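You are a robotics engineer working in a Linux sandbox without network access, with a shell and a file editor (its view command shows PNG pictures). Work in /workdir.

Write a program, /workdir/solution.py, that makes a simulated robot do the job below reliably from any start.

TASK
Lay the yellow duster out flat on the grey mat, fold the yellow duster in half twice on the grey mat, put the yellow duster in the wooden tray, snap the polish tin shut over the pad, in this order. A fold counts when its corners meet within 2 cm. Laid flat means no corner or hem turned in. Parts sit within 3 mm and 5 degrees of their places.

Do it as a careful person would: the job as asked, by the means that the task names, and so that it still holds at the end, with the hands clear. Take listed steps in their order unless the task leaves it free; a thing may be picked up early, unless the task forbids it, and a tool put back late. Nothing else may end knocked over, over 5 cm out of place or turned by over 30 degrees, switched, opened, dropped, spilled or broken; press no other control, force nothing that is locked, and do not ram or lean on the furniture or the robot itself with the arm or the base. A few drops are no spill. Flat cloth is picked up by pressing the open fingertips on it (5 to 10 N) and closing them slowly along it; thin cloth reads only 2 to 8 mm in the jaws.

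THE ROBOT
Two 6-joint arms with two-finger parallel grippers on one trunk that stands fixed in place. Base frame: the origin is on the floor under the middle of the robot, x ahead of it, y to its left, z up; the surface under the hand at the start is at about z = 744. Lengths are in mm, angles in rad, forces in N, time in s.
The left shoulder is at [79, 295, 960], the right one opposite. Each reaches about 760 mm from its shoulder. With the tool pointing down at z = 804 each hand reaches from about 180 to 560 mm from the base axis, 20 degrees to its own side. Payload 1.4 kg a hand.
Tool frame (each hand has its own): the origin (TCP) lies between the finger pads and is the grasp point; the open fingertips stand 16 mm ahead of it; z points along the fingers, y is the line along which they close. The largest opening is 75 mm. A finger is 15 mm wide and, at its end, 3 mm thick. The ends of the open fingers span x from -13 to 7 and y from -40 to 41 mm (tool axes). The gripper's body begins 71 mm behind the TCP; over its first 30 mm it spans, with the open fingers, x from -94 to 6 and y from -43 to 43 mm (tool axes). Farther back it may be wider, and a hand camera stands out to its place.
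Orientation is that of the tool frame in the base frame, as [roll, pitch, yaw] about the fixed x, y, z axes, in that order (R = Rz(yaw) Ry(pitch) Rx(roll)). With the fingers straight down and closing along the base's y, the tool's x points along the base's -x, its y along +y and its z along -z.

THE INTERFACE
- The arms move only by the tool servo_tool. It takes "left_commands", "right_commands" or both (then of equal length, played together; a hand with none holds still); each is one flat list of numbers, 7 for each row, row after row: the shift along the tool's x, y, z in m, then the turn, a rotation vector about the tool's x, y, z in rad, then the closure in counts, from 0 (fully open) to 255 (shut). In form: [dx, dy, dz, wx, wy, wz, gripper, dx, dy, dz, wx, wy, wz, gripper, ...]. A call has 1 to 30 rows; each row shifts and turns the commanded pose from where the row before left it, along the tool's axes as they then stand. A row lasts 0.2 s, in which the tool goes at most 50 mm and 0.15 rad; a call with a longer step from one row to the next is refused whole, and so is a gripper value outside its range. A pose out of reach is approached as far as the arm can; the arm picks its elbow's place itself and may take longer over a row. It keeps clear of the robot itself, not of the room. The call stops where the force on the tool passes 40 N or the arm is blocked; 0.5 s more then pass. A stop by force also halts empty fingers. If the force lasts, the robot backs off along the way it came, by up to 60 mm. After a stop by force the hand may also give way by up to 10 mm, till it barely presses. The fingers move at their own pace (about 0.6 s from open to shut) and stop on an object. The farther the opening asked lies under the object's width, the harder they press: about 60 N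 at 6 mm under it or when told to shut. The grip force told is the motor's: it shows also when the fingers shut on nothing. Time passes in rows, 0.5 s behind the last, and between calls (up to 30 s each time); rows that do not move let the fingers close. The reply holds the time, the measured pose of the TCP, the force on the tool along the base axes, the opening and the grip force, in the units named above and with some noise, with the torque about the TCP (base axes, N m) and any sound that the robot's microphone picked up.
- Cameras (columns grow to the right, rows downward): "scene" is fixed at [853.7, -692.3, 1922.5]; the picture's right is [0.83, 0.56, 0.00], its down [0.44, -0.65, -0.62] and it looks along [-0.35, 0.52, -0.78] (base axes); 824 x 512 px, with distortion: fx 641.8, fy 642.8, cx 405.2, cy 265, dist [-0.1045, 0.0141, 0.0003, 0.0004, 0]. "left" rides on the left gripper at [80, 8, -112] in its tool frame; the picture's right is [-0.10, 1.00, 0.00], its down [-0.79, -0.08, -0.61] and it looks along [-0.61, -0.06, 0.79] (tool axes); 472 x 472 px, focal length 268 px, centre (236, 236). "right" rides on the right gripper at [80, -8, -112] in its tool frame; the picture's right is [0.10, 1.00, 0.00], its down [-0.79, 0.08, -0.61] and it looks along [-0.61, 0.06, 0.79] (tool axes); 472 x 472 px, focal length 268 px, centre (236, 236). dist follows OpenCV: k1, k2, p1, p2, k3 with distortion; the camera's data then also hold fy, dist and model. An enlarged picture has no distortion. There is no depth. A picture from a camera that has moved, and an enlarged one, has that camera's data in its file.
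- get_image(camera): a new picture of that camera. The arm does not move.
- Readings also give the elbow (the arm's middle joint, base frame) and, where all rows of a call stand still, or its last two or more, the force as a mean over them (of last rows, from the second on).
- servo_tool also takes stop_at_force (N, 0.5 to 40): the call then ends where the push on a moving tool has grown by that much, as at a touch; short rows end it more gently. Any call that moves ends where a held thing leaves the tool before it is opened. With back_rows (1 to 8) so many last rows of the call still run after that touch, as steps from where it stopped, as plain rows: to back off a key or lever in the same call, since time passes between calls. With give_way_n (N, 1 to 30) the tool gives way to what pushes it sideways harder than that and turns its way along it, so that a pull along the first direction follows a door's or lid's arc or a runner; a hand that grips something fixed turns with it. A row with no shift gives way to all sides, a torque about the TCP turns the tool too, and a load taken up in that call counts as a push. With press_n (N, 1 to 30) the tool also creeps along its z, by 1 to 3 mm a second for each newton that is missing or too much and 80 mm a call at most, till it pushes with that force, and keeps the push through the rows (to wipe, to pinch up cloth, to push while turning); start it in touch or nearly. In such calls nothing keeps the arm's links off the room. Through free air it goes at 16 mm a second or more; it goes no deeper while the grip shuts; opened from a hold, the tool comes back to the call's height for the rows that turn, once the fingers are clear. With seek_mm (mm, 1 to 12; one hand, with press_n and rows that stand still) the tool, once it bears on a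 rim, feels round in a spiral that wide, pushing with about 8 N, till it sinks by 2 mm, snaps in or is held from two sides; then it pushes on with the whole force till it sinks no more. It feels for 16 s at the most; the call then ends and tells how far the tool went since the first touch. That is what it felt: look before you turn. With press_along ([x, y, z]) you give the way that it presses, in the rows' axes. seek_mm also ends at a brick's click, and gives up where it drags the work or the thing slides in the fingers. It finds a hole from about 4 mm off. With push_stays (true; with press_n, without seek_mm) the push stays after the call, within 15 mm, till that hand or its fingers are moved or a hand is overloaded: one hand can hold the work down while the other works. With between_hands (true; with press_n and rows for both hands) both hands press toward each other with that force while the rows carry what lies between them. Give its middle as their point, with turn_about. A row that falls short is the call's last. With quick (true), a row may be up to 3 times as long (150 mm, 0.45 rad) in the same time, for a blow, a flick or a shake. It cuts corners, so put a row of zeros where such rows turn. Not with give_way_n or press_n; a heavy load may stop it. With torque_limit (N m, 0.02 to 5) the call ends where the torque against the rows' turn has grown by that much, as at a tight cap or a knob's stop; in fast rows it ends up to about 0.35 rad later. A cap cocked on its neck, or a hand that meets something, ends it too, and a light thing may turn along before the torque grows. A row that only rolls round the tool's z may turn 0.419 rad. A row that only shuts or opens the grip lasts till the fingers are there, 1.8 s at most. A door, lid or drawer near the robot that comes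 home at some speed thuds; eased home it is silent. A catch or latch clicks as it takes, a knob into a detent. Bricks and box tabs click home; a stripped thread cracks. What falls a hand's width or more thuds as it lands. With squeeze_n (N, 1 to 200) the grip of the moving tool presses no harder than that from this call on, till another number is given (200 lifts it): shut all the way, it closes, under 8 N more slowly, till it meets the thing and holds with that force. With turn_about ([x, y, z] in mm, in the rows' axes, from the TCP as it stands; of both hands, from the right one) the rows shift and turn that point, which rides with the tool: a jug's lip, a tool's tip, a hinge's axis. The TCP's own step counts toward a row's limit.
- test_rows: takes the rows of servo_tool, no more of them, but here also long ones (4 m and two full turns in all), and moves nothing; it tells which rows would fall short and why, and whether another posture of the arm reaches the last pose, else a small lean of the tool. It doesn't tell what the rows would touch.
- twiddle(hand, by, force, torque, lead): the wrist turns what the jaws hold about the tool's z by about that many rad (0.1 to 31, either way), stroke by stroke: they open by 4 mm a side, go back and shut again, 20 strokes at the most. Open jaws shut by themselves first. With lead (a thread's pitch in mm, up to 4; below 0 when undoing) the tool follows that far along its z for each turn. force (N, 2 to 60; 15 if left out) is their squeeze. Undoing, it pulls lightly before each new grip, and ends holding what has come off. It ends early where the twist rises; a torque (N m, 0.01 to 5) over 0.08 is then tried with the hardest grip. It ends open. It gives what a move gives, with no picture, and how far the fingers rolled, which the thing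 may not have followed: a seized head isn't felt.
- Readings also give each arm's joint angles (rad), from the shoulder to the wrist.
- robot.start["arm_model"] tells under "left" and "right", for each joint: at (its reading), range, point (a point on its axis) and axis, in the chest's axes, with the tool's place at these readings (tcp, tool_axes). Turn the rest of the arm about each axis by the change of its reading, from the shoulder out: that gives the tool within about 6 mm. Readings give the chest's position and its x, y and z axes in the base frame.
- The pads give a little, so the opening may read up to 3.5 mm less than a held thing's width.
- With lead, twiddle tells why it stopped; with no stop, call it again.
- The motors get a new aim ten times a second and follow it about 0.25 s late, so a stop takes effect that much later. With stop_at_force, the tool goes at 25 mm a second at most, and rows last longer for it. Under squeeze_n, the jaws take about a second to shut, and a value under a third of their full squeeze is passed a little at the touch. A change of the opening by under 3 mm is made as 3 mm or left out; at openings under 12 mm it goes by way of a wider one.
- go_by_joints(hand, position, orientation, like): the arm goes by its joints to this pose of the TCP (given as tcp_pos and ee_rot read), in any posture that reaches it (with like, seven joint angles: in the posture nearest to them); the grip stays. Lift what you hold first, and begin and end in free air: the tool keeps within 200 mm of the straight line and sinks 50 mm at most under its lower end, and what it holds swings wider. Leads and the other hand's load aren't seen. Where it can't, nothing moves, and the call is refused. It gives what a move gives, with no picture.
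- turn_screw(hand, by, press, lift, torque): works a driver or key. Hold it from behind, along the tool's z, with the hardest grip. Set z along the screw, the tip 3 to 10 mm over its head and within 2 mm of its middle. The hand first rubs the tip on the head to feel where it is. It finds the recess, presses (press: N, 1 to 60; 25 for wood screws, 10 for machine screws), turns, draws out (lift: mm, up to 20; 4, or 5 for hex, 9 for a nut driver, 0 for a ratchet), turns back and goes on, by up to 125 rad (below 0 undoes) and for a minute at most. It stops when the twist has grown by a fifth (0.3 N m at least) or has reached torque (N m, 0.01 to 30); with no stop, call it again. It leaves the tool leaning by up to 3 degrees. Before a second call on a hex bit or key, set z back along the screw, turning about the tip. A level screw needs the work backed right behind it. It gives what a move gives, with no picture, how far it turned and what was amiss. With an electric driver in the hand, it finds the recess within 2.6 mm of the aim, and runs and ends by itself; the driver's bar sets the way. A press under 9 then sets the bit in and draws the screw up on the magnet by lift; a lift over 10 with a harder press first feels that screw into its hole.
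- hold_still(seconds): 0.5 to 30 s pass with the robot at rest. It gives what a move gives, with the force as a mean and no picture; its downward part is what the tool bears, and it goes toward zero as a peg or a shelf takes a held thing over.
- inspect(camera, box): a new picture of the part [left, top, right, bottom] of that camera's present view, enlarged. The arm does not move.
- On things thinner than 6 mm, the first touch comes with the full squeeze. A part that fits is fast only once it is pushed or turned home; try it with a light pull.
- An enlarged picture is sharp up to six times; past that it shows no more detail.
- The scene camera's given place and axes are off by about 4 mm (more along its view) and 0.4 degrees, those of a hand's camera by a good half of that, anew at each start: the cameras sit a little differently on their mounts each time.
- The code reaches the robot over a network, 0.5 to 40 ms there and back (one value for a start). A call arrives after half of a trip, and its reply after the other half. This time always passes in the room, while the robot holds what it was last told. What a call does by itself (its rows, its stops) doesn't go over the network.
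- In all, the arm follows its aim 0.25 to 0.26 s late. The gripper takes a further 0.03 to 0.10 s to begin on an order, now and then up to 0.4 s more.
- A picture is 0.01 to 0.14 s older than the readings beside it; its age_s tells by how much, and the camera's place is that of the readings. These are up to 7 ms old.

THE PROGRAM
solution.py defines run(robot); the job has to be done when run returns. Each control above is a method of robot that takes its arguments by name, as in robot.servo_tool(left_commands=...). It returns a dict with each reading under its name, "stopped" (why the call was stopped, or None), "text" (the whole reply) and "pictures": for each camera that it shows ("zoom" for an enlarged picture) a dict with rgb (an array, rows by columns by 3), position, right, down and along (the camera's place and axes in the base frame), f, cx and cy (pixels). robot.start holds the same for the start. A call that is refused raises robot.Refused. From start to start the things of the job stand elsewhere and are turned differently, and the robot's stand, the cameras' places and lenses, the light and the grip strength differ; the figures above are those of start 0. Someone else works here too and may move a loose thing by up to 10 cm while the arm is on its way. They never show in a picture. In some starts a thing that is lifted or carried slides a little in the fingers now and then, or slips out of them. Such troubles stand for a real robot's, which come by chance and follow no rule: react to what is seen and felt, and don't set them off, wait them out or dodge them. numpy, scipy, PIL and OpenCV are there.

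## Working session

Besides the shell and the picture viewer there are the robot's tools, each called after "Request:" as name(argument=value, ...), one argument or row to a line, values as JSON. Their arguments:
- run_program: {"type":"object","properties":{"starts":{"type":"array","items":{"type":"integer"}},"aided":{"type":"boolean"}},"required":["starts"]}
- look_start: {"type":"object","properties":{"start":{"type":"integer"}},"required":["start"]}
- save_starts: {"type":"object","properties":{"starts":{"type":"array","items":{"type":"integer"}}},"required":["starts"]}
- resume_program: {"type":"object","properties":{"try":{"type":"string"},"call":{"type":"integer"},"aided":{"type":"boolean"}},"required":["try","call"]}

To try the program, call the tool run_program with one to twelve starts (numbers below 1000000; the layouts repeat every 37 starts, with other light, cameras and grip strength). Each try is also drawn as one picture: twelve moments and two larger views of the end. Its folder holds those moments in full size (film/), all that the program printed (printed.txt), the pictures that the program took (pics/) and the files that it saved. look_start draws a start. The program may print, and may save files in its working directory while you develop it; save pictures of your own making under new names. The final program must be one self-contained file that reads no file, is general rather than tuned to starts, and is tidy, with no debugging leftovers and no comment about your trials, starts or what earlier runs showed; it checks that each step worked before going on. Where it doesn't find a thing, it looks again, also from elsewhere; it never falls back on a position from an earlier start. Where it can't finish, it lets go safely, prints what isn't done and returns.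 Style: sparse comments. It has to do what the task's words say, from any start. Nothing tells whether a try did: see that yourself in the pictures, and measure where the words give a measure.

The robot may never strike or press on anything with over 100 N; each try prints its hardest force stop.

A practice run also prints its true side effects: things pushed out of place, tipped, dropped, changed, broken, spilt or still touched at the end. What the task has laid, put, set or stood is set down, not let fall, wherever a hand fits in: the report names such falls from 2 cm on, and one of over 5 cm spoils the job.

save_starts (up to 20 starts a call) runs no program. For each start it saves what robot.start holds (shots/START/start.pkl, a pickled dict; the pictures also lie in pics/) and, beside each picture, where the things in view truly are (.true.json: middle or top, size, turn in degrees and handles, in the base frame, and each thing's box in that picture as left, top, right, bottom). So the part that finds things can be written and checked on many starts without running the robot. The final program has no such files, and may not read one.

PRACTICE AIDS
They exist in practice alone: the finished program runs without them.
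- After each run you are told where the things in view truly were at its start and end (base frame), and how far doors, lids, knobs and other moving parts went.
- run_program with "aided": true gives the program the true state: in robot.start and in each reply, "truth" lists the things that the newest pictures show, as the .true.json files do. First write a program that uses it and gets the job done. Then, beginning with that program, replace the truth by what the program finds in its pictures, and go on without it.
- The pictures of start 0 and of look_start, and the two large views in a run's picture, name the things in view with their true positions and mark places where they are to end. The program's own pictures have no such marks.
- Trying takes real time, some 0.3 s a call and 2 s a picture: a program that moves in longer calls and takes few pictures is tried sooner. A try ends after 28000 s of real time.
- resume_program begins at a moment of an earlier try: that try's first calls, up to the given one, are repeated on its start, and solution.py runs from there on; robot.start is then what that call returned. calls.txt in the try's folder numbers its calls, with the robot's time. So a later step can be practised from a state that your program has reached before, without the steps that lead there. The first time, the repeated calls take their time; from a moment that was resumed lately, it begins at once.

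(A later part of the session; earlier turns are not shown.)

View /workdir/view/a.jpg

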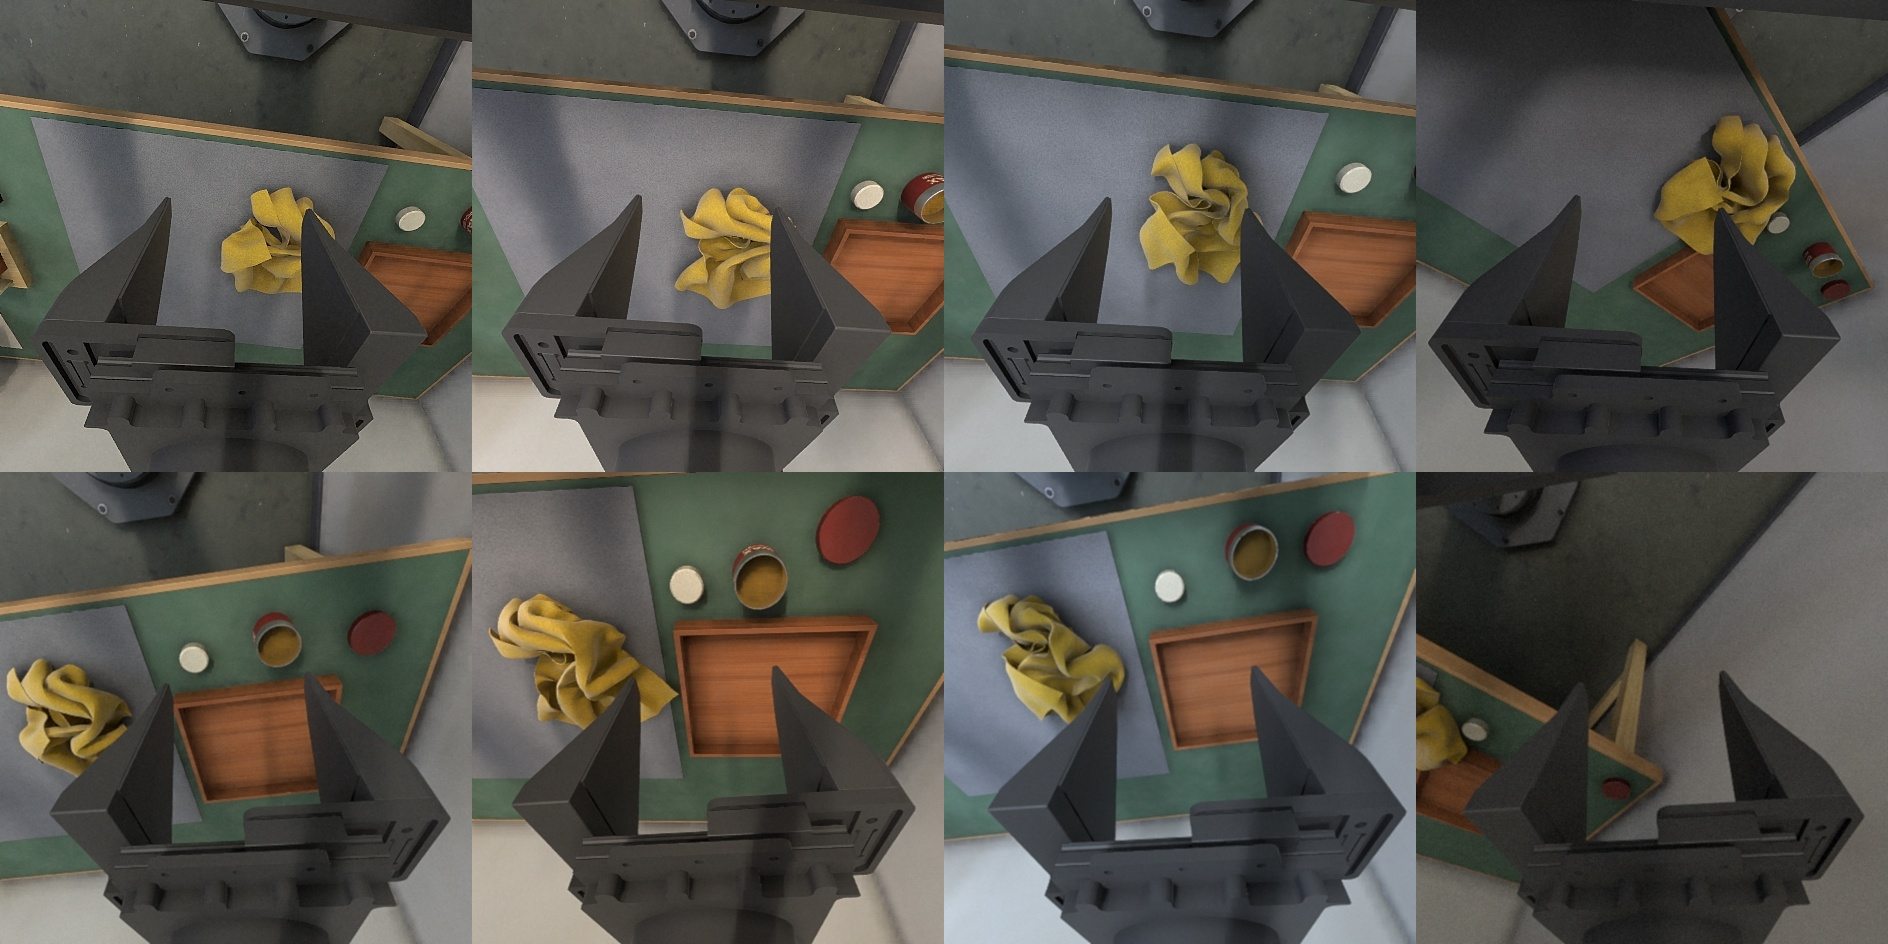

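```bash
cd /workdir; cat > dev/kin0.py <<'E'
import pickle,numpy as np
from scipy.spatial.transform import Rotation as Rot
np.set_printoptions(linewidth=200,suppress=True,precision=3)
for s in (0,1,28):
  d=pickle.load(open(f'shots/{s}/start.pkl','rb'))
  for h in('left','right'):
    m=d['arm_model'][h]
    q0=np.array(m['at']);P=np.array(m['point']);A=np.array(m['axis'])
    q=np.array([0,0,0,0,0,np.pi/2,0])
    R=np.eye(3);t=np.zeros(3);Ps=[];As=[]
    for i in range(7):
        Ps.append(R@P[i]+t);As.append(R@A[i])
        Ri=Rot.from_rotvec(A[i]*(q[i]-q0[i])).as_matrix()
        t=R@(P[i]-Ri@P[i])+t;R=R@Ri
    print(s,h,np.array(Ps).round(1).tolist(),np.array(As).round(3).tolist(),R@m['tcp']+t,(R@np.array(m['tool_axes']).T).round(3).tolist())
E
python3 dev/kin0.py
```

```text
0 left [[60.0, 300.0, -40.9], [79.9, 300.0, 0.0], [79.9, 300.0, 0.0], [80.0, 300.0, 264.0], [20.0, 300.0, 509.0], [-19.5, 300.0, 583.1], [20.0, 300.0, 618.3]] [[0.0, 0.0, -1.0], [0.0, 1.0, 0.0], [0.0, 0.0, 0.0], [0.0, 1.0, 0.0], [0.0, 1.0, 0.0], [-1.0, 0.0, 0.0], [-0.0, -0.0, -1.0]] [ 64.027 300.033 749.382] [[1.0, 0.0, 0.0], [-0.0, 1.0, 0.0], [-0.0, -0.0, 1.0]]
0 right [[60.0, -300.0, -40.9], [80.0, -300.0, 0.0], [80.0, -300.0, 0.0], [80.0, -300.0, 264.0], [20.0, -300.0, 509.0], [-19.5, -300.0, 583.0], [20.0, -300.0, 618.3]] [[0.0, 0.0, 1.0], [-0.0, 1.0, 0.0], [0.0, 0.0, 0.0], [-0.0, 1.0, 0.0], [-0.0, 1.0, 0.0], [1.0, 0.0, 0.0], [-0.0, 0.0, 1.0]] [  64.001 -300.052  749.279] [[1.0, -0.0, -0.0], [-0.0, 1.0, 0.0], [0.0, -0.0, 1.0]]
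1 left [[60.0, 300.0, -40.9], [80.0, 300.0, -0.0], [80.0, 300.0, -0.0], [80.0, 300.0, 264.1], [20.0, 299.9, 509.0], [-19.5, 300.0, 583.0], [20.0, 300.0, 618.3]] [[0.0, 0.0, -1.0], [-0.0, 1.0, 0.0], [0.0, 0.0, 0.0], [-0.0, 1.0, 0.0], [-0.0, 1.0, -0.0], [-1.0, -0.0, 0.0], [-0.0, 0.0, -1.0]] [ 64.062 300.    749.374] [[1.0, -0.0, 0.0], [0.0, 1.0, -0.0], [-0.0, 0.0, 1.0]]
1 right [[60.0, -300.0, -40.9], [80.0, -300.0, 0.0], [80.0, -300.0, 0.0], [80.0, -300.0, 264.0], [20.0, -300.0, 509.0], [-19.5, -300.0, 583.0], [20.0, -300.0, 618.3]] [[0.0, 0.0, 1.0], [-0.0, 1.0, 0.0], [0.0, 0.0, 0.0], [-0.0, 1.0, 0.0], [-0.0, 1.0, -0.0], [1.0, 0.0, 0.0], [-0.0, 0.0, 1.0]] [  64.031 -300.037  749.319] [[1.0, -0.0, -0.0], [0.0, 1.0, 0.0], [0.0, -0.0, 1.0]]
28 left [[60.0, 300.0, -40.9], [80.0, 300.0, 0.0], [80.0, 300.0, 0.0], [80.0, 300.0, 264.0], [20.0, 300.0, 509.0], [-19.5, 300.0, 582.9], [20.0, 300.0, 618.3]] [[0.0, 0.0, -1.0], [0.0, 1.0, 0.0], [0.0, 0.0, 0.0], [0.0, 1.0, 0.0], [0.0, 1.0, 0.0], [-1.0, 0.0, 0.0], [-0.0, -0.0, -1.0]] [ 64.01  300.048 749.209] [[1.0, 0.0, 0.0], [-0.0, 1.0, 0.0], [-0.0, -0.0, 1.0]]
28 right [[60.0, -300.0, -40.9], [80.1, -300.0, 0.0], [80.1, -300.0, 0.0], [80.0, -300.0, 264.0], [19.9, -299.9, 509.1], [-19.5, -300.0, 583.0], [20.0, -300.0, 618.4]] [[0.0, 0.0, 1.0], [-0.0, 1.0, 0.0], [0.0, 0.0, 0.0], [-0.0, 1.0, 0.0], [-0.0, 1.0, -0.0], [1.0, 0.0, 0.0], [-0.0, -0.0, 1.0]] [  63.933 -299.998  749.365] [[1.0, -0.0, -0.0], [0.0, 1.0, -0.0], [0.0, 0.0, 1.0]]
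```

```bash
cd /workdir; cat > dev/base0.py <<'E'
import time, pickle
import numpy as np, cv2
from scipy.spatial.transform import Rotation as Rot
np.set_printoptions(linewidth=200,suppress=True,precision=2)
def rx(a): return Rot.from_rotvec([a,0,0]).as_matrix()
def ry(a): return Rot.from_rotvec([0,a,0]).as_matrix()
def rz(a): return Rot.from_rotvec([0,0,a]).as_matrix()
BASE={'left':np.array([60.,300.]),'right':np.array([60.,-300.])}
def tool(az,tilt=0,spin=0): return rz(az)@ry(np.pi-tilt)@rz(spin)
def azim(h,p): return np.arctan2(p[1]-BASE[h][1],p[0]-BASE[h][0])
class Bot:
    def __init__(s,robot):
        s.r=robot; s.last=robot.start; s.cmd={h:s.pose(h) for h in BASE}
        s.g={h:(0 if s.last[h+'_finger_gap']>40 else 255) for h in BASE}; s.t0=time.time(); s.log=[]; s.n=0
    def pose(s,h):
        return np.array(s.last[h+'_tcp_pos'],float),Rot.from_euler('xyz',s.last[h+'_ee_rot']).as_matrix()
    def rec(s,name,r,t):
        s.n+=1
        if 'left_tcp_pos' in r: s.last=r
        s.log.append((name,r))
        print(f'#{s.n} {name} wall {time.time()-t:.1f} t={r.get("time_s")} stop={r.get("stopped")} pics={list((r.get("pictures") or {}))}')
    def show(s,h):
        p,R=s.pose(h); cp,cR=s.cmd[h]
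        print('   ',h,p,'err',p-cp,np.degrees(Rot.from_matrix(R@cR.T).as_rotvec()),'F',s.last[h+'_contact_force'],'gap',s.last[h+'_finger_gap'],s.last[h+'_grasp_force'])
    def move(s,goals,step=40,turn=.13,n=None,tail=0,**kw):
        N=n or 1
        for h,(p,R,g) in goals.items():
            cp,cR=s.cmd[h]
            if p is not None: N=max(N,int(np.ceil(np.linalg.norm(p-cp)/step)))
            if R is not None: N=max(N,int(np.ceil(Rot.from_matrix(cR.T@R).magnitude()/turn)))
        rows={}
        for h,(p,R,g) in goals.items():
            cp,cR=s.cmd[h]; p=cp if p is None else np.array(p,float); R=cR if R is None else R; g=s.g[h] if g is None else g
            w=Rot.from_matrix(cR.T@R).as_rotvec()/N; out=[]; Ri=cR
            for i in range(N):
                out.append([*(Ri.T@(p-cp)/N/1000),*w,s.g[h]+(g-s.g[h])*(i+1)/N]); Ri=Ri@Rot.from_rotvec(w).as_matrix()
            out+=[[0]*6+[g]]*tail
            rows[h]=out; s.cmd[h]=(p,R); s.g[h]=g
        for i in range(0,N+tail,30):
            t=time.time()
            r=s.r.servo_tool(**{h+'_commands':[float(v) for x in rows[h][i:i+30] for v in x] for h in rows},**kw)
            s.rec(f'servo {N}+{tail} {kw}',r,t)
        for h in goals: s.show(h)
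        return r
    def img(s,c):
        t=time.time(); r=s.r.get_image(camera=c); s.rec('img '+c,r,t); return r
    def zoom(s,c,box):
        t=time.time(); r=s.r.inspect(camera=c,box=[int(v) for v in box]); s.rec('zoom '+c,r,t); return r
    def truth(s,r,name):
        return next((x for x in r.get('truth',[]) if x['name']==name),None) if isinstance(r.get('truth'),list) else next((x for x in r['truth']['things'] if x['name']==name),None)
E
cat > dev/e1.py <<'E'
def run(robot):
    b=Bot(robot)
    print(robot.start['truth'])
    d=b.truth(robot.start,'yellow duster')
    c=np.array(d['centre']);h='right'
    r=b.move({'left':(np.array([300,330,1000.]),tool(0),0),h:(np.array([c[0],c[1],880.]),tool(azim(h,c),.15),0)})
    print(r['text']); print(r.keys())
    r=b.move({h:(None,None,None)})
    r=b.img('right'); print(r['text'],r.keys(),r.get('truth'))
    r=b.zoom('right',[118,50,354,286]); print(r['text'],{k:(v if k!='rgb' else v.shape) for k,v in r['pictures']['zoom'].items()})
    r=b.zoom('scene',d['box']); print(r['text'],{k:(v if k!='rgb' else v.shape) for k,v in r['pictures']['zoom'].items()})
    r=b.move({h:(np.array([c[0],c[1],785.]),None,0)})
    r=b.move({h:(np.array([c[0],c[1],760.]),None,0)},stop_at_force=8,step=10);print(r['text'])
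    r=b.move({h:(None,None,255)},n=5,tail=1);print(r['text'])
    r=b.move({h:(np.array([c[0],c[1],950.]),None,None)});print(r['text'])
    r=b.move({h:(np.array([420,-100,1200.]),tool(azim(h,[420,-100]),1.3),None)});print(r['text'])
    for c in('scene','left','right'): r=b.img(c); print(r.get('truth'))
    pickle.dump(b.log,open('log.pkl','wb'))
E
cat dev/base0.py dev/e1.py > solution.py
```

```text
(no output)
```

Request:
run_program(
  starts=[2],
  aided=true,
)

```text
start 2: the program crashed; ended at 3 s after 4 calls; force stops 0; side effects: none; picture: runs/004_start2/film.png
truly, at the start (base frame, mm): yellow duster middle [457.0, -2.0, 767.0], its own corners [[429.0, 36.0, 748.0], [360.0, -41.0, 756.0], [452.0, -18.0, 803.0], [579.0, 76.0, 747.0]], 26% lying open; grey mat top [545.0, -125.0, 744.0], turned -90.0 degrees; wooden tray top [560.0, 270.0, 746.0], turned -90.0 degrees; polish tin middle [365.0, 301.0, 763.0], turned 13.0 degrees; round pad middle [383.0, 193.0, 748.0], turned -48.0 degrees; polish tin lid middle [382.0, 429.0, 746.0], turned 132.0 degrees; wooden tray middle [560.0, 270.0, 755.0], turned -90.0 degrees
truly, at the end (base frame, mm): yellow duster middle [457.0, -2.0, 767.0], its own corners [[429.0, 36.0, 748.0], [360.0, -41.0, 756.0], [452.0, -18.0, 803.0], [579.0, 76.0, 747.0]], 26% lying open; grey mat top [545.0, -125.0, 744.0], turned -90.0 degrees; wooden tray top [560.0, 270.0, 746.0], turned -90.0 degrees; polish tin middle [365.0, 301.0, 763.0], turned 13.0 degrees; round pad middle [383.0, 193.0, 748.0], turned -48.0 degrees; polish tin lid middle [382.0, 429.0, 746.0], turned 132.0 degrees; wooden tray middle [560.0, 270.0, 755.0], turned -90.0 degrees
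 'left_finger_gap', 'left_grasp_force', 'left_joint angles', 'left_elbow', 'right_tcp_pos', 'right_ee_rot', 'right_contact_force', 'right_torque', 'right_finger_gap', 'right_grasp_force', 'right_joint angles', 'right_elbow', "left joints allow a turn about the tool's z of", "right joints allow a turn about the tool's z of", 'chest position', 'chest axes', 'truth', 'pictures'])
#2 servo 1+0 {} wall 0.4 t=2.8 stop=None pics=[]
    right [456.8  -3.1 879.7] err [-0.2 -1.1 -0.3] [ 0.1  -0.28 -0.32] F [-2.7, -0.4, -1.5] gap 75.0 0.0
#3 img right wall 0.5 t=None stop=None pics=['right']
taken dict_keys(['stopped', 'text', 'taken', 'truth', 'pictures']) [{'name': 'yellow duster', 'centre': [457.0, -2.0, 767.0], 'corners': [[367.0, -53.0, 755.0], [579.0, -56.0, 764.0], [579.0, 76.0, 747.0], [393.0, 59.0, 791.0]], 'top_z': 816.0, 'own_corners': [[429.0, 36.0, 748.0], [360.0, -41.0, 756.0], [452.0, -18.0, 803.0], [579.0, 76.0, 747.0]], 'lies_open': 0.26}, {'name': 'grey mat', 'top': [545.0, -125.0, 744.0], 'size': [496.0, 476.0], 'yaw': -90.0}, {'name': 'wooden tray', 'top': [560.0, 270.0, 746.0], 'size': [226.0, 226.0], 'yaw': -90.0}, {'name': 'polish tin', 'centre': [365.0, 301.0, 763.0], 'size': [54.0, 54.0, 46.0], 'yaw': 13.0, 'tilt': 0, 'foot_top_z': [740.0, 786.0]}, {'name': 'round pad', 'centre': [383.0, 193.0, 748.0], 'size': [38.0, 38.0, 17.0], 'yaw': -48.0, 'tilt': 0, 'foot_top_z': [740.0, 757.0]}, {'name': 'polish tin lid', 'centre': [382.0, 429.0, 746.0], 'size': [58.0, 58.0, 13.0], 'yaw': 132.0, 'tilt': 0, 'foot_top_z': [740.0, 753.0]}, {'name': 'wooden tray', 'centre': [560.0, 270.0, 755.0], 'size': [240.0, 240.0, 30.0], 'yaw': -90.0, 'tilt': 0, 'foot_top_z': [740.0, 770.0]}]
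#4 zoom right wall 0.5 t=None stop=None pics=['zoom']
2.00 times; it has an f, cx and cy of its own {'position': array([383.5, -67.6, 978.5]), 'right': array([-0.67,  0.74, -0.02]), 'down': array([0.5 , 0.47, 0.73]), 'along': array([ 0.55,  0.48, -0.69]), 'f': 535.3, 'cx': 236.0, 'cy': 372.0, 'age_s': 0.135, 'rgb': (472, 472, 3)}
Traceback (most recent call last):
  File "solution.py", line 61, in run
    r=b.zoom('scene',d['box']); print(r['text'],{k:(v if k!='rgb' else v.shape) for k,v in r['pictures']['zoom'].items()})
                     ~^^^^^^^
KeyError: 'box'
```

```bash
cd /workdir; head -c 3500 runs/004_start2/printed.txt | tail -c 2200; ls -R runs/004_start2; sed -i "s/b.zoom('scene',d\['box'\])/b.zoom('scene',[350,260,530,420])/" dev/e1.py; sed -i "s/print(r\['text'\])/pass/g; s/print(r.get('truth'))/print(b.truth(r,'yellow duster'))/; s/print(robot.start\['truth'\])//; s/print(r\['text'\],r.keys(),r.get('truth'))/pass/" dev/e1.py; cat dev/base0.py dev/e1.py > solution.py
```

```text
.0 0.1
time_s: 2.1
left_tcp_pos: [299.2, 331.2, 999.3]
left_ee_rot: [3.137, 0.0, -3.138]
left_contact_force: [0.4, 0.3, -0.4]
left_torque: [0.04, 0.02, -0.01]
left_finger_gap: 75.0
left_grasp_force: 0.0
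left_joint angles: [-0.106, 0.051, 0.0, 1.698, 1.395, 1.576, -0.103]
left_elbow: [92.8, 304.2, 1224.1]
right_tcp_pos: [456.9, -2.8, 878.6]
right_ee_rot: [-3.14, 0.155, -2.503]
right_contact_force: [-1.6, -1.7, -1.2]
right_torque: [0.03, -0.04, -0.01]
right_finger_gap: 75.0
right_grasp_force: 0.1
right_joint angles: [0.644, 1.079, 0.0, 0.581, 1.326, 1.574, 0.003]
right_elbow: [261.9, -147.8, 1085.0]
left joints allow a turn about the tool's z of: [2.094, -2.269]
right joints allow a turn about the tool's z of: [2.094, -2.094]
chest position: [-0.1, 0.1, 960.0]
chest axes: [[1.0, 0.0, 0.0], [0.0, 1.0, 0.0], [0.0, 0.0, 1.0]]
dict_keys(['stopped', 'text', 'time_s', 'left_tcp_pos', 'left_ee_rot', 'left_contact_force', 'left_torque', 'left_finger_gap', 'left_grasp_force', 'left_joint angles', 'left_elbow', 'right_tcp_pos', 'right_ee_rot', 'right_contact_force', 'right_torque', 'right_finger_gap', 'right_grasp_force', 'right_joint angles', 'right_elbow', "left joints allow a turn about the tool's z of", "right joints allow a turn about the tool's z of", 'chest position', 'chest axes', 'truth', 'pictures'])
#2 servo 1+0 {} wall 0.4 t=2.8 stop=None pics=[]
    right [456.8  -3.1 879.7] err [-0.2 -1.1 -0.3] [ 0.1  -0.28 -0.32] F [-2.7, -0.4, -1.5] gap 75.0 0.0
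#3 img right wall 0.5 t=None stop=None pics=['right']
taken dict_keys(['stopped', 'text', 'taken', 'truth', 'pictures']) [{'name': 'yellow duster', 'centre': [457.0, -2.0, 767.0], 'corners': [[367.0, -53.0, 755.0], [579.0, -56.0, 764.0], [579.0, 76.0, 747.0], [393.0, 59.0, 791.0]], 'top_z': 816.0, 'own_corners': [[429.0, 36.0, 748.0], [360.0, -41.0, 756.0], [452.0, -18.0, 803.0], [579.0, 76.0, 747.0]], 'lies_open': 0.26}, {'name': 'grey mat', 'top': [545.0, -125.0, 744.0], 'size': [496.0, 476.0], 'yaw': -90.0}, {'name': 'wooden tray', 'top': [560.0, 270.0, 746.0], 'size': [226.0, 226.0], 'yaw': -90.0}, {'name': 'polish tin', 'centre': [365.0, 301.0, 763.0], 'size': [54.0, 54.0, 46.0], 'yaw': 13.0, 'tilt': 0, 'foot_toruns/004_start2:
calls.txt
film
film.png
pics
printed.txt
solution.py

runs/004_start2/film:
00_0s.png
01_0s.png
02_0s.png
03_0s.png
04_0s.png
05_0s.png
06_3s.png
07_3s.png
08_3s.png
09_3s.png
10_3s.png
11_3s.png

runs/004_start2/pics:
000_left.json
000_left.png
000_right.json
000_right.png
000_scene.json
000_scene.png
003_right.json
003_right.png
004_zoom.json
004_zoom.png
```

Request:
run_program(
  starts=[2,11,22],
  aided=true,
)

```text
start 2: the program ran to its end; ended at 14 s after 13 calls; force stops 0; side effects: wax cloth is still touched; picture: runs/005_start2/film.png
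truly, at the start (base frame, mm): yellow duster middle [457.0, -2.0, 767.0], its own corners [[429.0, 36.0, 748.0], [360.0, -41.0, 756.0], [452.0, -18.0, 803.0], [579.0, 76.0, 747.0]], 26% lying open; grey mat top [545.0, -125.0, 744.0], turned -90.0 degrees; wooden tray top [560.0, 270.0, 746.0], turned -90.0 degrees; polish tin middle [365.0, 301.0, 763.0], turned 13.0 degrees; round pad middle [383.0, 193.0, 748.0], turned -48.0 degrees; polish tin lid middle [382.0, 429.0, 746.0], turned 132.0 degrees; wooden tray middle [560.0, 270.0, 755.0], turned -90.0 degrees
truly, at the end (base frame, mm): yellow duster middle [450.0, -84.0, 1101.0], its own corners [[520.0, -65.0, 1039.0], [404.0, -72.0, 1012.0], [425.0, -110.0, 991.0], [524.0, -110.0, 1098.0]], 9% lying open; grey mat top [545.0, -125.0, 744.0], turned -90.0 degrees; wooden tray top [560.0, 270.0, 746.0], turned -90.0 degrees; polish tin middle [365.0, 301.0, 763.0], turned 13.0 degrees; round pad middle [383.0, 193.0, 748.0], turned -48.0 degrees; polish tin lid middle [382.0, 429.0, 746.0], turned 132.0 degrees; wooden tray middle [560.0, 270.0, 755.0], turned -90.0 degrees
0.48, -0.69]), 'f': 535.3, 'cx': 236.0, 'cy': 372.0, 'age_s': 0.135, 'rgb': (472, 472, 3)}
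#5 zoom scene wall 0.7 t=None stop=None pics=['zoom']
3.16 times; it has an f, cx and cy of its own {'position': array([ 800.8, -510.8, 1582.6]), 'right': array([0.79, 0.61, 0.  ]), 'down': array([ 0.44, -0.56, -0.7 ]), 'along': array([-0.43,  0.55, -0.72]), 'f': 1844.7, 'cx': 300.4, 'cy': 15.9, 'age_s': 0.104, 'rgb': (511, 824, 3)}
#6 servo 3+0 {} wall 1.9 t=4.0 stop=None pics=[]
    right [456.5  -2.7 786.7] err [-0.5 -0.7  1.7] [-0.   -0.15 -0.32] F [0.8, -0.2, 0.7] gap 75.0 0.0
#7 servo 3+0 {'stop_at_force': 8} wall 4.9 t=5.8 stop=stopped in row 3 (right hand): the force on the tool changed by as much as was asked; the commanded pose now lies on the row's line, as far along as the tool got pics=[]
    right [456.1  -1.2 769.4] err [-0.9  0.8  9.4] [ 0.23  0.03 -0.16] F [-1.4, -1.4, 1.7] gap 75.0 0.0
#8 servo 5+1 {} wall 12.3 t=9.6 stop=None pics=[]
    right [460.7  -4.3 773.6] err [ 3.7 -2.3 13.6] [-0.78 -1.09 -0.33] F [-1.3, -2.6, 7.6] gap 5.6 37.0
#9 servo 5+0 {} wall 6.0 t=10.9 stop=None pics=[]
    right [477.7  12.6 904.3] err [ 20.7  14.6 -45.7] [ 3.8  -5.6  -0.14] F [-0.4, -0.6, -1.7] gap 5.6 37.0
#10 servo 9+0 {} wall 9.4 t=13.4 stop=None pics=[]
    right [ 418.2 -101.6 1150.7] err [ -1.8  -1.6 -49.3] [-0.48  0.19 -0.02] F [1.6, 1.3, 0.7] gap 5.6 36.8
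#11 img scene wall 1.0 t=None stop=None pics=['scene']
{'name': 'yellow duster', 'centre': [451.0, -84.0, 1105.0], 'corners': [[477.0, -145.0, 1098.0], [526.0, -113.0, 1104.0], [464.0, -4.0, 1028.0], [403.0, -74.0, 1029.0]], 'top_z': 1216.0, 'own_corners': [[521.0, -64.0, 1046.0], [404.0, -74.0, 1015.0], [428.0, -109.0, 995.0], [526.0, -113.0, 1104.0]], 'lies_open': 0.09}
#12 img left wall 0.6 t=None stop=None pics=['left']
{'name': 'yellow duster', 'centre': [451.0, -84.0, 1103.0], 'corners': [[477.0, -144.0, 1096.0], [526.0, -112.0, 1101.0], [463.0, -4.0, 1025.0], [404.0, -72.0, 1027.0]], 'top_z': 1214.0, 'own_corners': [[520.0, -65.0, 1041.0], [404.0, -72.0, 1013.0], [426.0, -109.0, 993.0], [526.0, -112.0, 1101.0]], 'lies_open': 0.09}
#13 img right wall 0.6 t=None stop=None pics=['right']
{'name': 'yellow duster', 'centre': [451.0, -84.0, 1102.0], 'corners': [[477.0, -144.0, 1094.0], [525.0, -111.0, 1099.0], [462.0, -4.0, 1024.0], [404.0, -72.0, 1026.0]], 'top_z': 1213.0, 'own_corners': [[520.0, -65.0, 1040.0], [404.0, -72.0, 1012.0], [425.0, -110.0, 992.0], [525.0, -111.0, 1099.0]], 'lies_open': 0.09}

start 11: the program ran to its end; ended at 12 s after 13 calls; force stops 0; side effects: wax cloth is still touched; picture: runs/005_start11/film.png
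truly, at the start (base frame, mm): yellow duster middle [444.0, 9.0, 766.0], its own corners [[390.0, 36.0, 745.0], [386.0, -88.0, 756.0], [537.0, -45.0, 748.0], [502.0, 141.0, 751.0]], 30% lying open; grey mat top [495.0, -125.0, 744.0], turned -90.0 degrees; wooden tray top [510.0, 270.0, 746.0], turned -90.0 degrees; polish tin middle [335.0, 248.0, 763.0], turned -85.0 degrees; round pad middle [345.0, 169.0, 748.0], turned -10.0 degrees; polish tin lid middle [300.0, 336.0, 746.0], turned 73.0 degrees; wooden tray middle [510.0, 270.0, 755.0], turned -90.0 degrees
truly, at the end (base frame, mm): yellow duster middle [441.0, -88.0, 1099.0], its own corners [[458.0, -26.0, 996.0], [416.0, -127.0, 993.0], [483.0, -81.0, 1023.0], [479.0, -57.0, 1066.0]], 11% lying open; grey mat top [495.0, -125.0, 744.0], turned -90.0 degrees; wooden tray top [510.0, 270.0, 746.0], turned -90.0 degrees; polish tin middle [335.0, 248.0, 763.0], turned -85.0 degrees; round pad middle [345.0, 169.0, 748.0], turned -10.0 degrees; polish tin lid middle [300.0, 336.0, 746.0], turned 73.0 degrees; wooden tray middle [510.0, 270.0, 755.0], turned -90.0 degrees
7 ,  0.72, -0.02]), 'down': array([0.48, 0.49, 0.73]), 'along': array([ 0.53,  0.5 , -0.69]), 'f': 535.3, 'cx': 236.0, 'cy': 372.0, 'age_s': 0.082, 'rgb': (472, 472, 3)}
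#5 zoom scene wall 0.7 t=None stop=None pics=['zoom']
3.16 times; it has an f, cx and cy of its own {'position': array([ 493.5, -800.4, 1355.9]), 'right': array([0.98, 0.18, 0.  ]), 'down': array([ 0.1 , -0.56, -0.82]), 'along': array([-0.15,  0.81, -0.57]), 'f': 1806.1, 'cx': 300.3, 'cy': 15.9, 'age_s': 0.1, 'rgb': (511, 824, 3)}
#6 servo 3+0 {} wall 2.3 t=3.6 stop=None pics=[]
    right [445.6   9.6 787.3] err [1.6 0.6 2.3] [-0.2  -0.16 -0.27] F [0.2, 0.1, 0.0] gap 75.0 0.0
#7 servo 3+0 {'stop_at_force': 8} wall 5.2 t=5.1 stop=None pics=[]
    right [445.3  10.3 765.2] err [1.3 1.3 5.2] [-0.09 -0.22 -0.26] F [0.4, -1.0, 5.2] gap 74.9 0.0
#8 servo 5+1 {} wall 14.6 t=8.5 stop=stopped in row 4 (right hand): the held thing left the tool; the commanded pose is now the measured one pics=[]
    right [444.2  15.1 765.9] err [0.2 6.1 5.9] [ 1.28 -0.   -0.07] F [2.0, -0.8, 2.6] gap 14.1 2.7
#9 servo 5+0 {} wall 6.9 t=9.8 stop=None pics=[]
    right [444.7  12.9 909.3] err [  0.7   3.9 -40.7] [ 1.28 -0.37 -0.11] F [-0.3, 0.3, 1.5] gap 4.1 52.8
#10 servo 9+0 {} wall 15.6 t=12.2 stop=None pics=[]
    right [ 417.3 -104.6 1156.6] err [ -2.7  -4.6 -43.4] [0.39 0.4  0.16] F [0.3, 0.9, -0.4] gap 3.9 53.5
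#11 img scene wall 1.3 t=None stop=None pics=['scene']
{'name': 'yellow duster', 'centre': [442.0, -88.0, 1099.0], 'corners': [[472.0, -155.0, 1077.0], [535.0, -114.0, 1119.0], [396.0, -21.0, 1006.0], [384.0, -48.0, 1003.0]], 'top_z': 1190.0, 'own_corners': [[459.0, -28.0, 995.0], [416.0, -128.0, 993.0], [484.0, -81.0, 1023.0], [481.0, -57.0, 1066.0]], 'lies_open': 0.11}
#12 img left wall 0.6 t=None stop=None pics=['left']
{'name': 'yellow duster', 'centre': [441.0, -88.0, 1099.0], 'corners': [[472.0, -155.0, 1077.0], [535.0, -114.0, 1119.0], [395.0, -22.0, 1006.0], [384.0, -49.0, 1003.0]], 'top_z': 1190.0, 'own_corners': [[459.0, -27.0, 995.0], [416.0, -128.0, 993.0], [484.0, -81.0, 1023.0], [480.0, -57.0, 1066.0]], 'lies_open': 0.11}
#13 img right wall 0.7 t=None stop=None pics=['right']
{'name': 'yellow duster', 'centre': [441.0, -88.0, 1099.0], 'corners': [[472.0, -154.0, 1077.0], [534.0, -114.0, 1119.0], [395.0, -22.0, 1006.0], [383.0, -49.0, 1004.0]], 'top_z': 1190.0, 'own_corners': [[458.0, -26.0, 996.0], [416.0, -127.0, 993.0], [483.0, -81.0, 1023.0], [479.0, -57.0, 1066.0]], 'lies_open': 0.11}

start 22: the program ran to its end; ended at 18 s after 13 calls; force stops 0; side effects: wax cloth is still touched; picture: runs/005_start22/film.png
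truly, at the start (base frame, mm): yellow duster middle [405.0, 46.0, 766.0], its own corners [[365.0, 88.0, 745.0], [310.0, -8.0, 748.0], [454.0, 45.0, 778.0], [524.0, 104.0, 745.0]], 25% lying open; grey mat top [495.0, -75.0, 744.0], turned -90.0 degrees; wooden tray top [510.0, 320.0, 746.0], turned -90.0 degrees; polish tin middle [299.0, 344.0, 763.0], turned -150.0 degrees; round pad middle [328.0, 240.0, 748.0], turned -9.0 degrees; polish tin lid middle [304.0, 447.0, 746.0], turned -121.0 degrees; wooden tray middle [510.0, 320.0, 755.0], turned -90.0 degrees
truly, at the end (base frame, mm): yellow duster middle [439.0, -78.0, 1120.0], its own corners [[464.0, -27.0, 1036.0], [395.0, -131.0, 1033.0], [459.0, -95.0, 1175.0], [477.0, -47.0, 1064.0]], 11% lying open; grey mat top [495.0, -75.0, 744.0], turned -90.0 degrees; wooden tray top [510.0, 320.0, 746.0], turned -90.0 degrees; polish tin middle [299.0, 344.0, 763.0], turned -150.0 degrees; round pad middle [328.0, 240.0, 748.0], turned -9.0 degrees; polish tin lid middle [304.0, 447.0, 746.0], turned -121.0 degrees; wooden tray middle [510.0, 320.0, 755.0], turned -90.0 degrees
 0.47,  0.55, -0.69]), 'f': 535.3, 'cx': 236.0, 'cy': 372.0, 'age_s': 0.042, 'rgb': (472, 472, 3)}
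#5 zoom scene wall 0.7 t=None stop=None pics=['zoom']
3.16 times; it has an f, cx and cy of its own {'position': array([ 661.2, -601.6, 1474.9]), 'right': array([0.9 , 0.44, 0.  ]), 'down': array([ 0.3 , -0.61, -0.74]), 'along': array([-0.32,  0.66, -0.68]), 'f': 1931.1, 'cx': 300.4, 'cy': 15.7, 'age_s': 0.059, 'rgb': (511, 824, 3)}
#6 servo 3+0 {} wall 1.9 t=3.8 stop=None pics=[]
    right [403.7  45.6 786.5] err [-1.3 -0.4  1.5] [ 0.06 -0.35 -0.1 ] F [0.1, 0.1, 1.3] gap 74.9 0.0
#7 servo 3+0 {'stop_at_force': 8} wall 5.6 t=5.6 stop=stopped in row 3 (right hand): the force on the tool changed by as much as was asked; the commanded pose now lies on the row's line, as far along as the tool got pics=[]
    right [402.7  46.9 770.4] err [-2.3  0.9 10.4] [0.42 0.26 0.  ] F [-0.2, -0.4, 2.8] gap 74.9 0.0
#8 servo 5+1 {} wall 21.9 t=13.8 stop=None pics=[]
    right [405.1  45.8 771.6] err [ 0.1 -0.2 11.6] [ 0.22 -0.35 -0.09] F [-1.3, -0.3, 3.7] gap 7.7 13.0
#9 servo 5+0 {} wall 5.4 t=15.3 stop=None pics=[]
    right [405.9  46.4 916.5] err [  0.9   0.4 -33.5] [ 0.3  -0.43  0.03] F [-1.5, -1.8, 0.6] gap 7.0 9.8
#10 servo 10+0 {} wall 7.3 t=17.8 stop=None pics=[]
    right [ 418.1 -101.2 1161.7] err [ -1.9  -1.2 -38.3] [-0.26  0.51 -0.17] F [1.1, 1.1, 0.2] gap 7.0 9.9
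#11 img scene wall 1.1 t=None stop=None pics=['scene']
{'name': 'yellow duster', 'centre': [440.0, -79.0, 1121.0], 'corners': [[475.0, -137.0, 1106.0], [535.0, -65.0, 1099.0], [413.0, 1.0, 1052.0], [390.0, -123.0, 1075.0]], 'top_z': 1196.0, 'own_corners': [[465.0, -29.0, 1036.0], [397.0, -138.0, 1036.0], [459.0, -95.0, 1176.0], [478.0, -48.0, 1065.0]], 'lies_open': 0.11}
#12 img left wall 0.5 t=None stop=None pics=['left']
{'name': 'yellow duster', 'centre': [440.0, -79.0, 1120.0], 'corners': [[475.0, -136.0, 1106.0], [534.0, -65.0, 1099.0], [413.0, 1.0, 1052.0], [390.0, -122.0, 1074.0]], 'top_z': 1196.0, 'own_corners': [[464.0, -29.0, 1036.0], [396.0, -136.0, 1035.0], [459.0, -95.0, 1175.0], [478.0, -47.0, 1065.0]], 'lies_open': 0.11}
#13 img right wall 0.5 t=None stop=None pics=['right']
{'name': 'yellow duster', 'centre': [439.0, -78.0, 1120.0], 'corners': [[475.0, -136.0, 1106.0], [534.0, -65.0, 1098.0], [412.0, 2.0, 1053.0], [383.0, -104.0, 1030.0]], 'top_z': 1196.0, 'own_corners': [[464.0, -27.0, 1036.0], [395.0, -131.0, 1033.0], [459.0, -95.0, 1175.0], [477.0, -47.0, 1064.0]], 'lies_open': 0.11}
```

View /workdir/runs/005_start22/film.png

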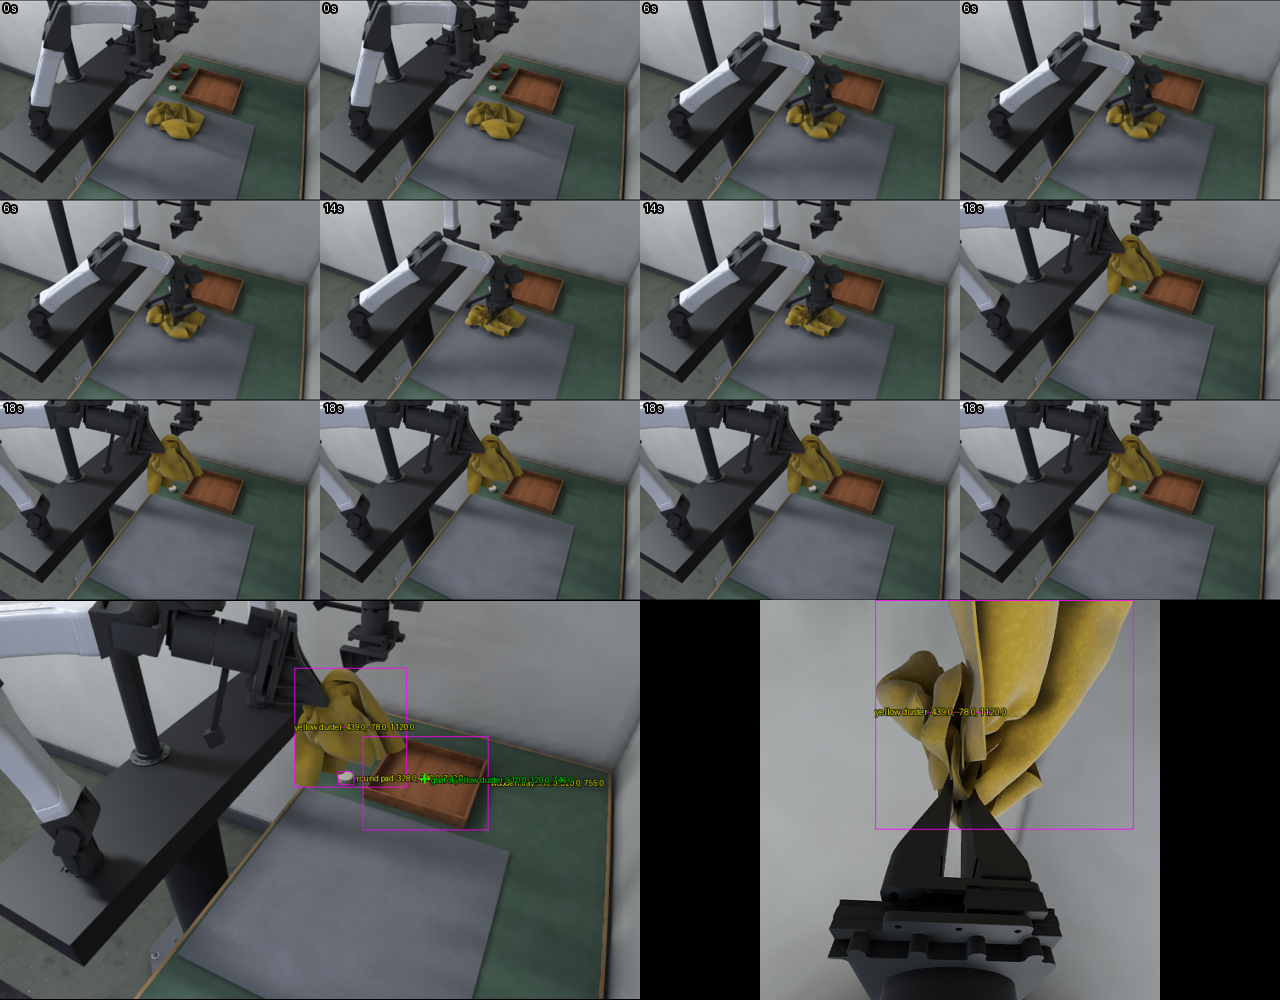

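```bash
cd /workdir; ls runs/005_start22 runs/005_start22/pics; cut -c1-200 runs/005_start22/calls.txt; python3 - <<'E'
import cv2,numpy as np
rows=[]
for s in (2,22):
    f=lambda n:cv2.imread(f'runs/005_start{s}/pics/{n}.png')
    ims=[f('004_zoom'),f('005_zoom'),f('012_left'),f('013_right')]
    rows.append(np.hstack([cv2.resize(i,(int(i.shape[1]*472/i.shape[0]),472)) for i in ims]))
cv2.imwrite('view/a.jpg',np.vstack(rows))
E
```

```text
runs/005_start22:
calls.txt
film
film.png
log.pkl
pics
printed.txt
solution.py

runs/005_start22/pics:
000_left.json
000_left.png
000_right.json
000_right.png
000_scene.json
000_scene.png
003_right.json
003_right.png
004_zoom.json
004_zoom.png
005_zoom.json
005_zoom.png
013_scene.json
013_scene.png
014_left.json
014_left.png
015_right.json
015_right.png
1 1.9 s servo_tool
2 2.7 s servo_tool
3 2.7 s get_image
4 2.7 s inspect
5 2.7 s inspect
6 3.8 s servo_tool
7 5.6 s servo_tool
8 13.8 s servo_tool
9 15.3 s servo_tool
10 17.8 s servo_tool
11 17.8 s get_image
12 17.8 s get_image
13 17.9 s get_image[ WARN:0@0.032] global loadsave.cpp:275 findDecoder imread_('runs/005_start2/pics/012_left.png'): can't open/read file: check file path/integrity
[ WARN:0@0.033] global loadsave.cpp:275 findDecoder imread_('runs/005_start2/pics/013_right.png'): can't open/read file: check file path/integrity
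Traceback (most recent call last):
  File "<stdin>", line 6, in <module>
AttributeError: 'NoneType' object has no attribute 'shape'
```

View /workdir/view/a.jpg

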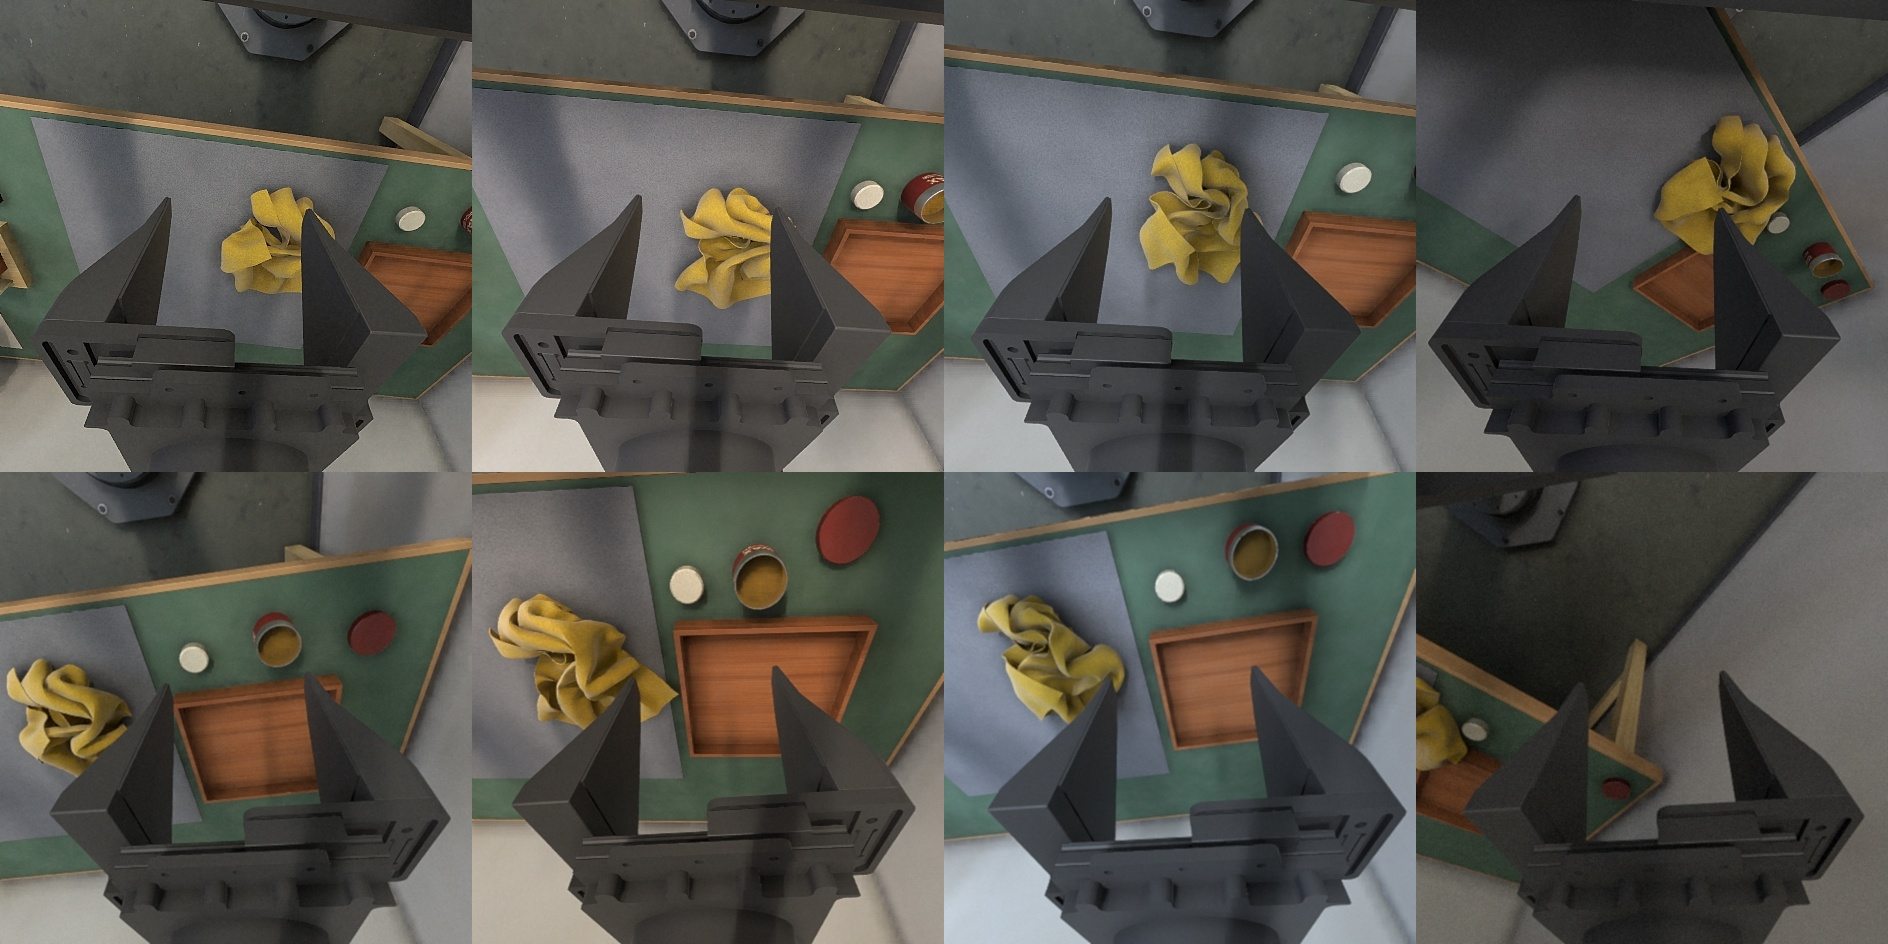

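```bash
cd /workdir; python3 - <<'E'
import cv2,numpy as np,pickle
L=pickle.load(open('runs/005_start22/log.pkl','rb'))
for n,r in L[6:9]:
    print(n,[l for l in r['text'].split('\n') if not l.startswith(('left','chest'))])
rows=[]
for s in (2,22):
    f=lambda n:cv2.imread(f'runs/005_start{s}/pics/{n}.png')
    import glob
    ims=[cv2.imread(p) for p in sorted(glob.glob(f'runs/005_start{s}/pics/*.png'))[4:] if 'scene' not in p][:3]
    rows.append(np.hstack([cv2.resize(i,(int(i.shape[1]*472/i.shape[0]),472)) for i in ims]))
cv2.imwrite('view/a.jpg',np.vstack(rows))
E
```

```text
servo 3+0 {'stop_at_force': 8} ['time_s: 5.6', 'right_tcp_pos: [402.7, 46.9, 770.4]', 'right_ee_rot: [3.133, 0.152, -2.356]', 'right_contact_force: [-0.2, -0.4, 2.8]', 'right_torque: [0.08, 0.06, -0.03]', 'right_finger_gap: 74.9', 'right_grasp_force: 0.0', 'right_joint angles: [0.789, 1.079, 0.0, 1.014, 0.899, 1.562, 0.003]', 'right_elbow: [238.1, -120.9, 1085.2]', "right joints allow a turn about the tool's z of: [2.094, -2.094]", "stopped in row 3 (right hand): the force on the tool changed by as much as was asked; the commanded pose now lies on the row's line, as far along as the tool got"]
servo 5+1 {} ['time_s: 13.8', 'right_tcp_pos: [405.1, 45.8, 771.6]', 'right_ee_rot: [-3.14, 0.157, -2.356]', 'right_contact_force: [-1.3, -0.3, 3.7]', 'right_mean force: [-0.19, -0.3, 3.38]', 'right_torque: [0.0, -0.06, 0.01]', 'right_finger_gap: 7.7', 'right_grasp_force: 13.0', 'right_joint angles: [0.787, 1.073, 0.0, 1.019, 0.89, 1.574, 0.002]', 'right_elbow: [237.8, -121.0, 1086.1]', "right joints allow a turn about the tool's z of: [2.094, -2.094]"]
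servo 5+0 {} ['time_s: 15.3', 'right_tcp_pos: [405.9, 46.4, 916.5]', 'right_ee_rot: [-3.14, 0.159, -2.354]', 'right_contact_force: [-1.5, -1.8, 0.6]', 'right_torque: [0.04, -0.02, -0.02]', 'right_finger_gap: 7.0', 'right_grasp_force: 9.8', 'right_joint angles: [0.787, 1.129, 0.0, 0.325, 1.529, 1.573, -0.002]', 'right_elbow: [243.0, -117.0, 1073.0]', 'right hand out of reach, approached as far as the arm can: row 4 (row 4: joint 4 at its end (1 is at the shoulder); short by 6.0 mm and 0.0 rad)', "right joints allow a turn about the tool's z of: [2.094, -2.094]"]
```

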